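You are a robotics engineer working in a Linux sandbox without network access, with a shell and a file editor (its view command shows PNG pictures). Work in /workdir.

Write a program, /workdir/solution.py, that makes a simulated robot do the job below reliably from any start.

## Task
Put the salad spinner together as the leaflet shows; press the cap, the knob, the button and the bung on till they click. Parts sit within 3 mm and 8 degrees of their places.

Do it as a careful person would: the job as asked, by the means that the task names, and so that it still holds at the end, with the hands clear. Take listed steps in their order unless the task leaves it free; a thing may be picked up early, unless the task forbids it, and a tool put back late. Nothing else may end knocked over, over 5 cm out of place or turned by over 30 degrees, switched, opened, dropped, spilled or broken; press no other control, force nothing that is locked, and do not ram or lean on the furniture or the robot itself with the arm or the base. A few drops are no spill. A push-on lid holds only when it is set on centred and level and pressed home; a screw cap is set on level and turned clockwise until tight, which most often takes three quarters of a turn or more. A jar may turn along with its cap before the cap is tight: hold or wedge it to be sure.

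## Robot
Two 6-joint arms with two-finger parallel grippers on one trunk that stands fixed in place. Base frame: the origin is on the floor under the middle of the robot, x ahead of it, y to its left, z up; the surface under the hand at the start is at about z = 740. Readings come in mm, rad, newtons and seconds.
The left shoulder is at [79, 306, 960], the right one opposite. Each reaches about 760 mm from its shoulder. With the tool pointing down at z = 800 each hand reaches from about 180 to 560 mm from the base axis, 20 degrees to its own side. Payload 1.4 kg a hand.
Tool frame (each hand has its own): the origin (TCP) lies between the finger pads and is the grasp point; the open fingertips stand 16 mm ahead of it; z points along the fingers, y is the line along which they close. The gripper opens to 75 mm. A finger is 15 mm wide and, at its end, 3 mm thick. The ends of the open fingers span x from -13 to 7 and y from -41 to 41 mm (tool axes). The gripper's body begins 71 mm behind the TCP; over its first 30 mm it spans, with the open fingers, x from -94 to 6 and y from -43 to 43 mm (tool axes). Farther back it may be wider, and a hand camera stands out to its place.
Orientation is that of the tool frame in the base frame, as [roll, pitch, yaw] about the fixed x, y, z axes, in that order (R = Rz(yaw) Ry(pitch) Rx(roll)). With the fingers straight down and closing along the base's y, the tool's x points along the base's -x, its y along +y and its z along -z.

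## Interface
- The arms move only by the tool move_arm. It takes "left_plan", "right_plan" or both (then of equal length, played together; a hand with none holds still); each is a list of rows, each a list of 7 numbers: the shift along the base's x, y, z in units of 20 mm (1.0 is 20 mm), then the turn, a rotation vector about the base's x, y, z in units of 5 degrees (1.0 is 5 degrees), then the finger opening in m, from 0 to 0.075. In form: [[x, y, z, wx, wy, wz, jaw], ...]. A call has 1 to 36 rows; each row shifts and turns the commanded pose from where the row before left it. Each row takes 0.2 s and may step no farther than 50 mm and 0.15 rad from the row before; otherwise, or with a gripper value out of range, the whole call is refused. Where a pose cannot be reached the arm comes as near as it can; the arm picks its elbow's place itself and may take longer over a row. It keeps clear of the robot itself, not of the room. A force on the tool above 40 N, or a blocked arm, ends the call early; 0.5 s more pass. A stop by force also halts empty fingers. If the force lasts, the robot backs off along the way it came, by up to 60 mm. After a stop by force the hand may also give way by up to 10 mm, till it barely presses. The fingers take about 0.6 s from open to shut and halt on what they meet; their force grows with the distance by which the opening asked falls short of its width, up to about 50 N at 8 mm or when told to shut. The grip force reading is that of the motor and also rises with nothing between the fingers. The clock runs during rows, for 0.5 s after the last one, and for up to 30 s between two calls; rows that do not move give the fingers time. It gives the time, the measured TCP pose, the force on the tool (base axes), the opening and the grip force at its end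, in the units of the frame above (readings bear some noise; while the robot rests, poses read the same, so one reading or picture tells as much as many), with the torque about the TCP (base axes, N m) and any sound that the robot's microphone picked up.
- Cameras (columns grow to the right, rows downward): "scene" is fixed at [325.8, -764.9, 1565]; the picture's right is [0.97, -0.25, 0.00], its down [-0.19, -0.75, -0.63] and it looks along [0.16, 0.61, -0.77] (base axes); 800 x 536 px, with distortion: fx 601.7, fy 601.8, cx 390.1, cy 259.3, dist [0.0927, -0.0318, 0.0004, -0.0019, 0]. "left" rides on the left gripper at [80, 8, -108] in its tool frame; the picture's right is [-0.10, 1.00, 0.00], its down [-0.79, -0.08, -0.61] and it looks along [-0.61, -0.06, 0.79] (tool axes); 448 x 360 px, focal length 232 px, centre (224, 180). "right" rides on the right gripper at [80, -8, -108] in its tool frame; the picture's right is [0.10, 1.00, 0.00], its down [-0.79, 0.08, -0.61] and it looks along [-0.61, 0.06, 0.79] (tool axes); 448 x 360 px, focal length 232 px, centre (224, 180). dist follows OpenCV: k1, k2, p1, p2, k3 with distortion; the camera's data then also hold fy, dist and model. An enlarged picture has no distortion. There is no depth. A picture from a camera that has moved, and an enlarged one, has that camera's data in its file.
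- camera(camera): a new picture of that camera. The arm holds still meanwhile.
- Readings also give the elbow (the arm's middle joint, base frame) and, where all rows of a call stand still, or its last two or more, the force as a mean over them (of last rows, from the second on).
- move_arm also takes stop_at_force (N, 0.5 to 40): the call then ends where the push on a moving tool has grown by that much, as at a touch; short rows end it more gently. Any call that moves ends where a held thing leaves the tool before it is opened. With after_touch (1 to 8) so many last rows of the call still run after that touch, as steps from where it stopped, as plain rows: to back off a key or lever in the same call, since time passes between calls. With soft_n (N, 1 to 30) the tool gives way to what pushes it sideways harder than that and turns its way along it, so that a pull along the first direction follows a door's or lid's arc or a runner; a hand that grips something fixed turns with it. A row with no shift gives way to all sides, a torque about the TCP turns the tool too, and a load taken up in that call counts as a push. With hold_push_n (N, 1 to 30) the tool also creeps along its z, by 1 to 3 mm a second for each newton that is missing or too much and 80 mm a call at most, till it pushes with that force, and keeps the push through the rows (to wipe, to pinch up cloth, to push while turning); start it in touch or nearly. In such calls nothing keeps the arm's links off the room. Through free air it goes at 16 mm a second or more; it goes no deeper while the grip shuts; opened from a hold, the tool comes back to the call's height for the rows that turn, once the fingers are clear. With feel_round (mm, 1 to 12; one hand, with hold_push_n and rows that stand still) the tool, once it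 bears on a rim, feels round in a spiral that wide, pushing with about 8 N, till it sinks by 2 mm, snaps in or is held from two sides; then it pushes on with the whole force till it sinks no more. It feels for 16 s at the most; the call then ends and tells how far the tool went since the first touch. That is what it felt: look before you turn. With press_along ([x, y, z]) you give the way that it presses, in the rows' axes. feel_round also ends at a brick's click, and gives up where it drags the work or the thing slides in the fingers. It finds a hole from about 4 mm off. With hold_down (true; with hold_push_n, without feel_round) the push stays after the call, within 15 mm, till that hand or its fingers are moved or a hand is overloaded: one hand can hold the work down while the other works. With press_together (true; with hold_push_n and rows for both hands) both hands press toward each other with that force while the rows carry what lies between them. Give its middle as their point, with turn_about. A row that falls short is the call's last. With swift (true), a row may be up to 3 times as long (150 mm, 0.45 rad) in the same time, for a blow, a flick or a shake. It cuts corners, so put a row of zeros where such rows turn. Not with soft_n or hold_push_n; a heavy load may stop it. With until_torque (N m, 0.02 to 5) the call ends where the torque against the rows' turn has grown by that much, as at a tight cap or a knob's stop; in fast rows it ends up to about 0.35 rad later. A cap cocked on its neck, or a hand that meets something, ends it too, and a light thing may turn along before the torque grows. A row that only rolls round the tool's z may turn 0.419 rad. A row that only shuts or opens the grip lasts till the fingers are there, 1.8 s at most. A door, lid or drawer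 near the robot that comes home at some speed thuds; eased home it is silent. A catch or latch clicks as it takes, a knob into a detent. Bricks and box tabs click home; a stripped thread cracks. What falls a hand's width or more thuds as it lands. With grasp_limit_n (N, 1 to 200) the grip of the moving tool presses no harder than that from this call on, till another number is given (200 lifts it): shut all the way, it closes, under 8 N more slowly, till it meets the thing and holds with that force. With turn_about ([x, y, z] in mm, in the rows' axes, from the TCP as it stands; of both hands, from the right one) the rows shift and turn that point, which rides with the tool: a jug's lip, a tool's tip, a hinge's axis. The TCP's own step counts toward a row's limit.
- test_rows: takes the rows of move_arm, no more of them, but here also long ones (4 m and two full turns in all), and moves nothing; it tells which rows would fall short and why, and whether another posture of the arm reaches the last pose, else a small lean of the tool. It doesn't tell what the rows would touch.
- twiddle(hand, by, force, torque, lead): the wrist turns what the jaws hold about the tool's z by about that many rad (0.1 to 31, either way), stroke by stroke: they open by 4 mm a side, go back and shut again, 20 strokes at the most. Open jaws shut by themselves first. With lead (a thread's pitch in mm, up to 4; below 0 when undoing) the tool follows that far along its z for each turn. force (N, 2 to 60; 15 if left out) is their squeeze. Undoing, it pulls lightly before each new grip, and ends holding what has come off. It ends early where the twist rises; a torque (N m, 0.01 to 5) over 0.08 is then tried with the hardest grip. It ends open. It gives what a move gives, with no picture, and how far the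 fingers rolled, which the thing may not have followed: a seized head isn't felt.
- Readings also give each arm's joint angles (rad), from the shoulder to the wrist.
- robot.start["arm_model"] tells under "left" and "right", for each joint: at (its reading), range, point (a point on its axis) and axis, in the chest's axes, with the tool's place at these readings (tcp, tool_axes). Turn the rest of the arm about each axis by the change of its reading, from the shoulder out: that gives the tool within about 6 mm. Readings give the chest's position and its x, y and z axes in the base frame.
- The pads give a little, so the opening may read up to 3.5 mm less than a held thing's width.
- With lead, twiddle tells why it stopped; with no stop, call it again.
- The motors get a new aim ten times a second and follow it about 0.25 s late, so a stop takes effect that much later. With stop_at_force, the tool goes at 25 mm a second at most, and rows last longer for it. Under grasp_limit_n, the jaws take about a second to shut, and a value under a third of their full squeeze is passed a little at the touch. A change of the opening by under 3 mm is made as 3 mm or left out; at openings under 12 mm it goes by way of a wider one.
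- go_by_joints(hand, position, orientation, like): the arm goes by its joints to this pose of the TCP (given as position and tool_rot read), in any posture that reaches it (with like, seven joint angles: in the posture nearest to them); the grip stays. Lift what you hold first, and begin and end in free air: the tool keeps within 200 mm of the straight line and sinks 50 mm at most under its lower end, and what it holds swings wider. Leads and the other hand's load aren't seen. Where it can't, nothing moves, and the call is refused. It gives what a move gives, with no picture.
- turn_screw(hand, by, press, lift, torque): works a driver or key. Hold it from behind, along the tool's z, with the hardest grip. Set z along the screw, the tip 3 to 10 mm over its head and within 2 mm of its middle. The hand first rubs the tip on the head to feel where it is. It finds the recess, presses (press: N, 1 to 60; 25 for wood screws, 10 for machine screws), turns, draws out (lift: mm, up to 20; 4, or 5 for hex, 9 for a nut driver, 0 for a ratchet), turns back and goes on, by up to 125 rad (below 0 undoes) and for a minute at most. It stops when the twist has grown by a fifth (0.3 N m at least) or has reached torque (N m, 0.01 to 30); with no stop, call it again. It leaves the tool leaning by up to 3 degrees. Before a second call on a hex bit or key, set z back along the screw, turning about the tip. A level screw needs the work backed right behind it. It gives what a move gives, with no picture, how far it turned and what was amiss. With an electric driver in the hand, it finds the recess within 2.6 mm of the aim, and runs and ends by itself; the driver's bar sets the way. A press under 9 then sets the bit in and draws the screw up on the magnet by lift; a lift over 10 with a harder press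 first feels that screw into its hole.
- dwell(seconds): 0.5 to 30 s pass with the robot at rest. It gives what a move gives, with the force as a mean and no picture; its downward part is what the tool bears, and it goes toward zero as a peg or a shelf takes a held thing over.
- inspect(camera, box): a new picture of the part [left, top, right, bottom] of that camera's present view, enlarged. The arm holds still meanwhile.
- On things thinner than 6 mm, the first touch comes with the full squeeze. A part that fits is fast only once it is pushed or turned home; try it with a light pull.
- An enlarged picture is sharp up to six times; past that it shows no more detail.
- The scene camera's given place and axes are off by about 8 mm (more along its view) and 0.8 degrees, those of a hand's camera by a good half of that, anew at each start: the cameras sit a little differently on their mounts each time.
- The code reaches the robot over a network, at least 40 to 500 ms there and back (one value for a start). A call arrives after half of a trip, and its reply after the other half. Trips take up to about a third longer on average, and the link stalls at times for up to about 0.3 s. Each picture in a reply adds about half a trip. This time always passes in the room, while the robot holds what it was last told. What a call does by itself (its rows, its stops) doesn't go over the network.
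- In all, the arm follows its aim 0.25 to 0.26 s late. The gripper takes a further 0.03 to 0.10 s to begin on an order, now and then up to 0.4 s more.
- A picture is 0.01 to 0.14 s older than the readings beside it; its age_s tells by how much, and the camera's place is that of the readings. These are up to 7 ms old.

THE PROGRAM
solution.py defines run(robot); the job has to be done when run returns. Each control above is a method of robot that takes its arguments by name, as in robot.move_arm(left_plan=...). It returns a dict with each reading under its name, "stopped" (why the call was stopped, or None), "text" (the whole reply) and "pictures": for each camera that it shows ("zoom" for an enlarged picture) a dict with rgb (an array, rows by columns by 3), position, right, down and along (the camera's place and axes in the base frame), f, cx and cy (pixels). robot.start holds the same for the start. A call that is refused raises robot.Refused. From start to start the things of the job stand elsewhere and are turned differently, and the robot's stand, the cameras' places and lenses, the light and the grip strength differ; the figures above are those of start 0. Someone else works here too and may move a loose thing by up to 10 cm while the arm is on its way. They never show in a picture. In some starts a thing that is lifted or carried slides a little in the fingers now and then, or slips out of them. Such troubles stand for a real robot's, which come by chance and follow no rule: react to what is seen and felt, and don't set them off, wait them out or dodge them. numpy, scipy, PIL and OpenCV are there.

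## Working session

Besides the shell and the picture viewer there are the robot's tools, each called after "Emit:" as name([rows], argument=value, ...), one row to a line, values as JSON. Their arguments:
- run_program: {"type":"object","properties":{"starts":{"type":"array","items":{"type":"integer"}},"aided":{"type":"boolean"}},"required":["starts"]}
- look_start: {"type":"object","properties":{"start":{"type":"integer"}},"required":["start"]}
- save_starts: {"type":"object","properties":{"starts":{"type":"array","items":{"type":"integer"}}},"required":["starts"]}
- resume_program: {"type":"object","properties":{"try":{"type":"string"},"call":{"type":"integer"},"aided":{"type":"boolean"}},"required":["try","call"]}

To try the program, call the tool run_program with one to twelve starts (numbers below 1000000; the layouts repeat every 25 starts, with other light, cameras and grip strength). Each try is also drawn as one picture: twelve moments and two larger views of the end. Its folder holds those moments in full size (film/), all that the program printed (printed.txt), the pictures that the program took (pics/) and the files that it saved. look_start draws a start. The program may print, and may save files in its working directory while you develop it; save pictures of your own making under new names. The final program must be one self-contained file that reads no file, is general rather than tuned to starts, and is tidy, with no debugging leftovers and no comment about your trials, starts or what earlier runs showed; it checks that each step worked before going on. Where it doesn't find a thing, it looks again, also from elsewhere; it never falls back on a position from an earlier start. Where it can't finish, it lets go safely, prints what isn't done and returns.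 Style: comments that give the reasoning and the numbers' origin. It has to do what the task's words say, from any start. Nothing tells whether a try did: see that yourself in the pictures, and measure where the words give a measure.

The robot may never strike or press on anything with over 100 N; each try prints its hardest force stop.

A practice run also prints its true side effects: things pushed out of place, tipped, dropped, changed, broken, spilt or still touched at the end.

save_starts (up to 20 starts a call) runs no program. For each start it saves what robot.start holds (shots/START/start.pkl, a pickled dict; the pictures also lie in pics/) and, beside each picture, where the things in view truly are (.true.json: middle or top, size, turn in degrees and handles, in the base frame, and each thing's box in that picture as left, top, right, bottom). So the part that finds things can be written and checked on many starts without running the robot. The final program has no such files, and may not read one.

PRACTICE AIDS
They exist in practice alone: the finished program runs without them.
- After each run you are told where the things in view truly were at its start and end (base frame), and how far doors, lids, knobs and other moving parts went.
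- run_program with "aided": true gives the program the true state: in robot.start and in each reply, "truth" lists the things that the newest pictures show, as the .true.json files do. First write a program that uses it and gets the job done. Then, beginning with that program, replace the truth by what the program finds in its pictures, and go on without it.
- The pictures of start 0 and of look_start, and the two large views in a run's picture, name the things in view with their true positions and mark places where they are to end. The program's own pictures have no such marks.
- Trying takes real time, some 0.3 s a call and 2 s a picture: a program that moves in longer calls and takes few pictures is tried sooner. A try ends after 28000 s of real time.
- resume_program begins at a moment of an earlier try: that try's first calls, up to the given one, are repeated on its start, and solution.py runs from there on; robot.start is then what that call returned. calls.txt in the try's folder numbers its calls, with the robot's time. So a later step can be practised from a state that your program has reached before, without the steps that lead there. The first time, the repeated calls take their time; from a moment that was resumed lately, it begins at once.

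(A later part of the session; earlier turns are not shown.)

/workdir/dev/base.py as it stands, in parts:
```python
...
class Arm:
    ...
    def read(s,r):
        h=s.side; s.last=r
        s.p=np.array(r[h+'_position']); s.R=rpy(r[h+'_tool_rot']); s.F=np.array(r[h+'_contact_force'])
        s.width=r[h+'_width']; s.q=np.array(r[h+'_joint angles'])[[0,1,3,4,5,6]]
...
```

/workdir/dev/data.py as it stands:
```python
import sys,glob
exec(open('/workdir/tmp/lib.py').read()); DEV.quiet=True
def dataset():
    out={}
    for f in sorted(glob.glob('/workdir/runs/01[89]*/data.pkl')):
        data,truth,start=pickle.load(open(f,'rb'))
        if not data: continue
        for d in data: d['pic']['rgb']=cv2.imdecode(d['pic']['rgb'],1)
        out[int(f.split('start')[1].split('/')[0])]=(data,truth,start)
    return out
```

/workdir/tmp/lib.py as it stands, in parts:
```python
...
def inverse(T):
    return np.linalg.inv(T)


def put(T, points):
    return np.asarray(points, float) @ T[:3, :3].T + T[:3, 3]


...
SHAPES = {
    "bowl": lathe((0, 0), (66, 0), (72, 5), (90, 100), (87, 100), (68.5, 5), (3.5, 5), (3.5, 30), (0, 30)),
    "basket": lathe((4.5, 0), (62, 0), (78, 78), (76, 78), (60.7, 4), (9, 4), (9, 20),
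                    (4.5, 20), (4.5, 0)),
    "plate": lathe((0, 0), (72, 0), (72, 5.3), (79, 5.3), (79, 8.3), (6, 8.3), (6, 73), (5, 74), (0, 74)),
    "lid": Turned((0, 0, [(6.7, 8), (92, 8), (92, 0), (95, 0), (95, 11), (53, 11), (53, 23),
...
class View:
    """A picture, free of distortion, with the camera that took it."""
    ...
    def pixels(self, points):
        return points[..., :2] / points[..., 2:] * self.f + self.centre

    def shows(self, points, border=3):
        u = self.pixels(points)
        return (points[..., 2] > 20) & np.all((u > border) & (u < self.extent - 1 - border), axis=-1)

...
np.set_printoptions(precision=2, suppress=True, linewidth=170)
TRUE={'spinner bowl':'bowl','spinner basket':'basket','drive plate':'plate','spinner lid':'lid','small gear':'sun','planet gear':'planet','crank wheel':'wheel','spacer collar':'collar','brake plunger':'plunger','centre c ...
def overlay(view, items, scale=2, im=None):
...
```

View /workdir/tmp/m.png

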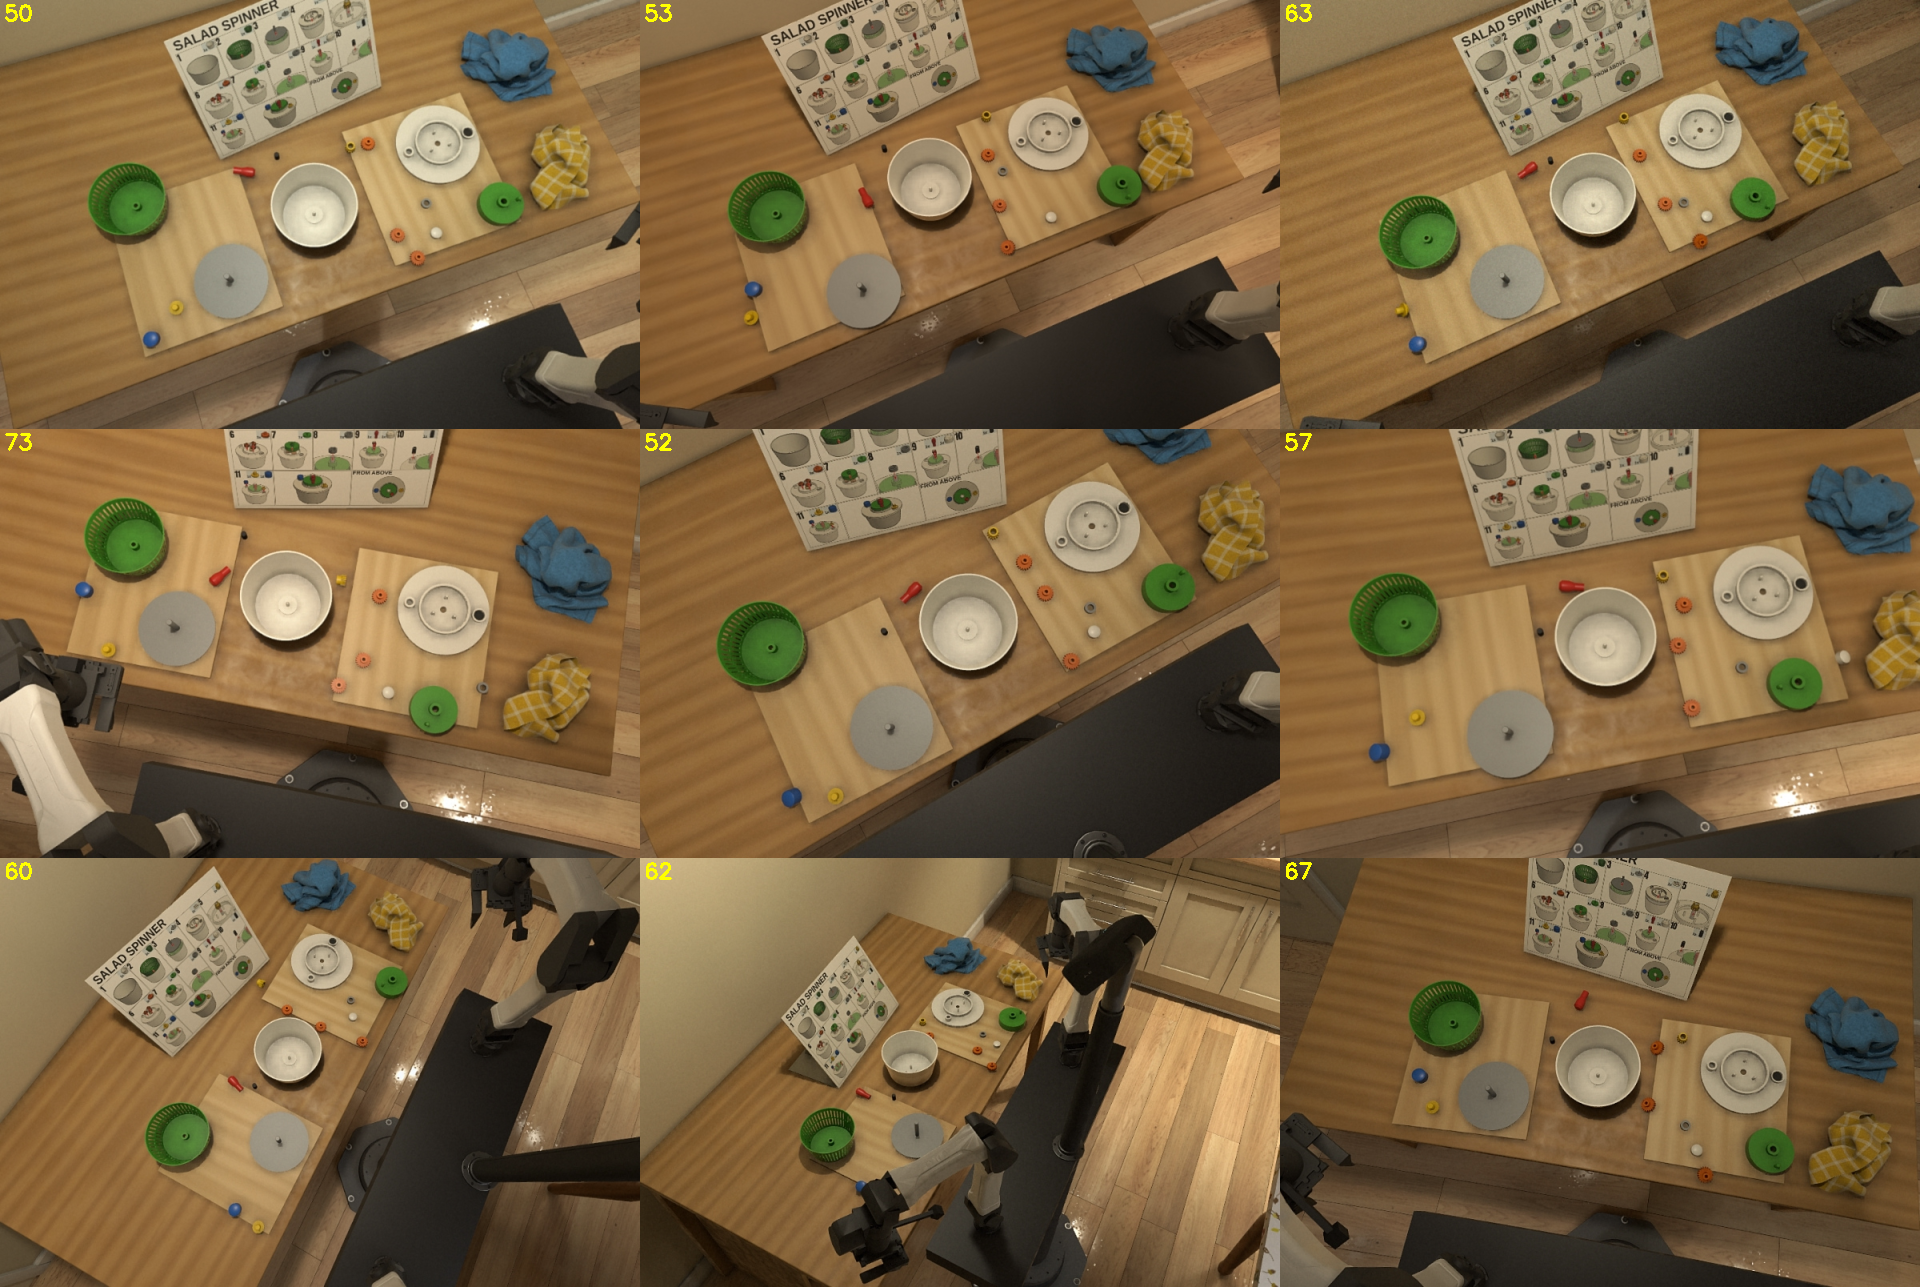

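View /workdir/tmp/m2.png

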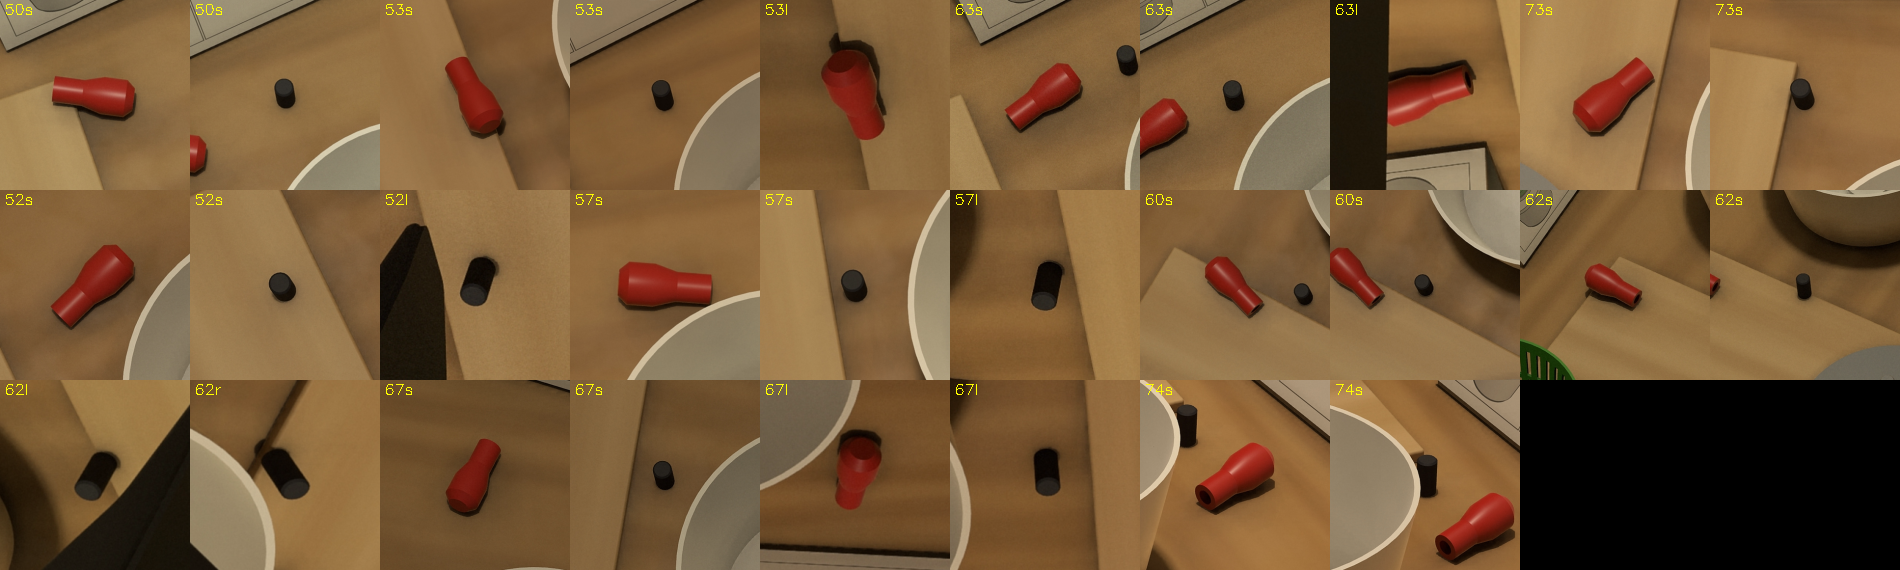

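```bash
cd /workdir; cat > dev/colours.py <<'E'
exec(open('/workdir/dev/data.py').read())
D=dataset(); S={}
for k,(data,truth,start) in D.items():
    wood={}
    for d in data:
        v=View(None,d['pic']); L=np.log(cv2.GaussianBlur(v.rgb.astype(np.float32),(0,0),.8)+10); F=np.dstack([L[...,0]-L[...,1],L[...,1]-L[...,2],L[...,1]]); M=inverse(d['pose'])
        bowl=next(t for t in truth if t['name']=='spinner bowl')['centre']
        g=np.stack(np.meshgrid(np.arange(-160,200,8)+bowl[0],np.arange(-430,430,8)+bowl[1],[745]),-1).reshape(-1,3); P=put(M,g); u=v.pixels(P[v.shows(P)]).round().astype(int); f=F[u[:,1],u[:,0]]
        if d['tag']=='wide':
            w=f[(f[:,0]>.05)&(f[:,0]<.5)&(f[:,1]>.2)&(f[:,1]<.9)&(f[:,2]>3.8)]; wood[d['cam']]=np.median(w,0); print(k,d['cam'],wood[d['cam']],end='; ')
            S.setdefault('wood',[]).append(w[::25]-wood[d['cam']])
        if d['tag']=='wide' and d['cam']=='scene': continue
        for t in truth:
            kind=TRUE[t['name']]
            if kind=='board' or (d['tag'].startswith('zoom') and kind!=d['tag'][5:]): continue
            sh=SHAPES[kind]
            if sh.radius<20 and not d['tag'].startswith('zoom'): continue
            rng=np.random.default_rng(0); r=.6*min(sh.radius,max(sh.height/2,7)) if sh.radius<20 else .7*sh.radius
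            P=put(M,np.array(t['centre'])+rng.uniform(-r,r,(40,3))*[1,1,.3 if sh.radius<20 else 0]); u=v.pixels(P[v.shows(P)]).round().astype(int)
            if d['cam']!='scene' and sh.radius>20: u=u[u[:,1]<130]
            S.setdefault(kind,[]).append(F[u[:,1],u[:,0]]-wood[d['cam']])
COL=dict(wood=(120,120,120),bowl=(255,255,255),lid=(255,200,200),plate=(200,200,0),basket=(0,160,0),wheel=(0,255,0),sun=(0,200,255),bung=(0,255,255),planet=(0,110,255),knob=(0,0,255),button=(255,60,0),cap=(255,0,255),collar=(160,255,160),plunger=(140,0,140))
im=np.zeros((900,1800,3),np.uint8)
for x in np.arange(-1,1.6,.25):
    for o in (0,):
        cv2.line(im,(int(380+x*350),0),(int(380+x*350),900),(40,40,40) if x else (90,90,90)); cv2.line(im,(0,int(580-x*350)),(950,int(580-x*350)),(40,40,40) if x else (90,90,90))
for x in np.arange(-.75,.6,.25): cv2.line(im,(int(1450+x*600),0),(int(1450+x*600),900),(40,40,40) if x else (90,90,90))
for x in np.arange(-2.5,1,.5): cv2.line(im,(1000,int(250-x*250)),(1800,int(250-x*250)),(40,40,40) if x else (90,90,90))
for i,(kind,c) in enumerate(COL.items()):
    cv2.putText(im,kind,(5,20+20*i),0,.6,c,1)
    for a,cc,l in np.vstack(S[kind]):
        cv2.circle(im,(int(380+a*350),int(580-cc*350)),1,c,-1)
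        if kind in('wood','bowl','lid','plate','cap','collar','plunger') and cc>-.75: cv2.circle(im,(int(1450+cc*600),int(250-l*250)),1,c,-1)
cv2.imwrite('tmp/m.png',im)
E
python3 dev/colours.py | cut -c1-900
```

```text
50 scene [0.18 0.4  5.05]; 50 left [0.2  0.43 5.24]; 50 right [0.19 0.42 5.21]; 53 scene [0.25 0.45 4.87]; 53 left [0.23 0.46 5.01]; 53 right [0.22 0.45 4.92]; 63 scene [0.2  0.42 4.99]; 63 left [0.21 0.46 5.16]; 63 right [0.2  0.44 5.05]; 73 scene [0.23 0.43 5.  ]; 73 left [0.22 0.42 5.08]; 73 right [0.27 0.42 5.19]; 52 scene [0.22 0.42 4.91]; 52 left [0.26 0.46 5.04]; 52 right [0.22 0.43 4.98]; 57 scene [0.22 0.44 4.92]; 57 left [0.22 0.46 5.09]; 57 right [0.18 0.41 5.08]; 60 scene [0.21 0.42 4.96]; 60 left [0.26 0.46 5.07]; 60 right [0.22 0.44 5.  ]; 62 scene [0.22 0.46 4.82]; 62 left [0.21 0.48 5.02]; 62 right [0.23 0.47 4.95]; 67 scene [0.23 0.43 4.74]; 67 left [0.26 0.47 5.  ]; 67 right [0.2  0.42 5.02]; 74 scene [0.25 0.44 4.97]; 74 left [0.25 0.45 4.99]; 74 right [0.29 0.46 4.99]; 
```

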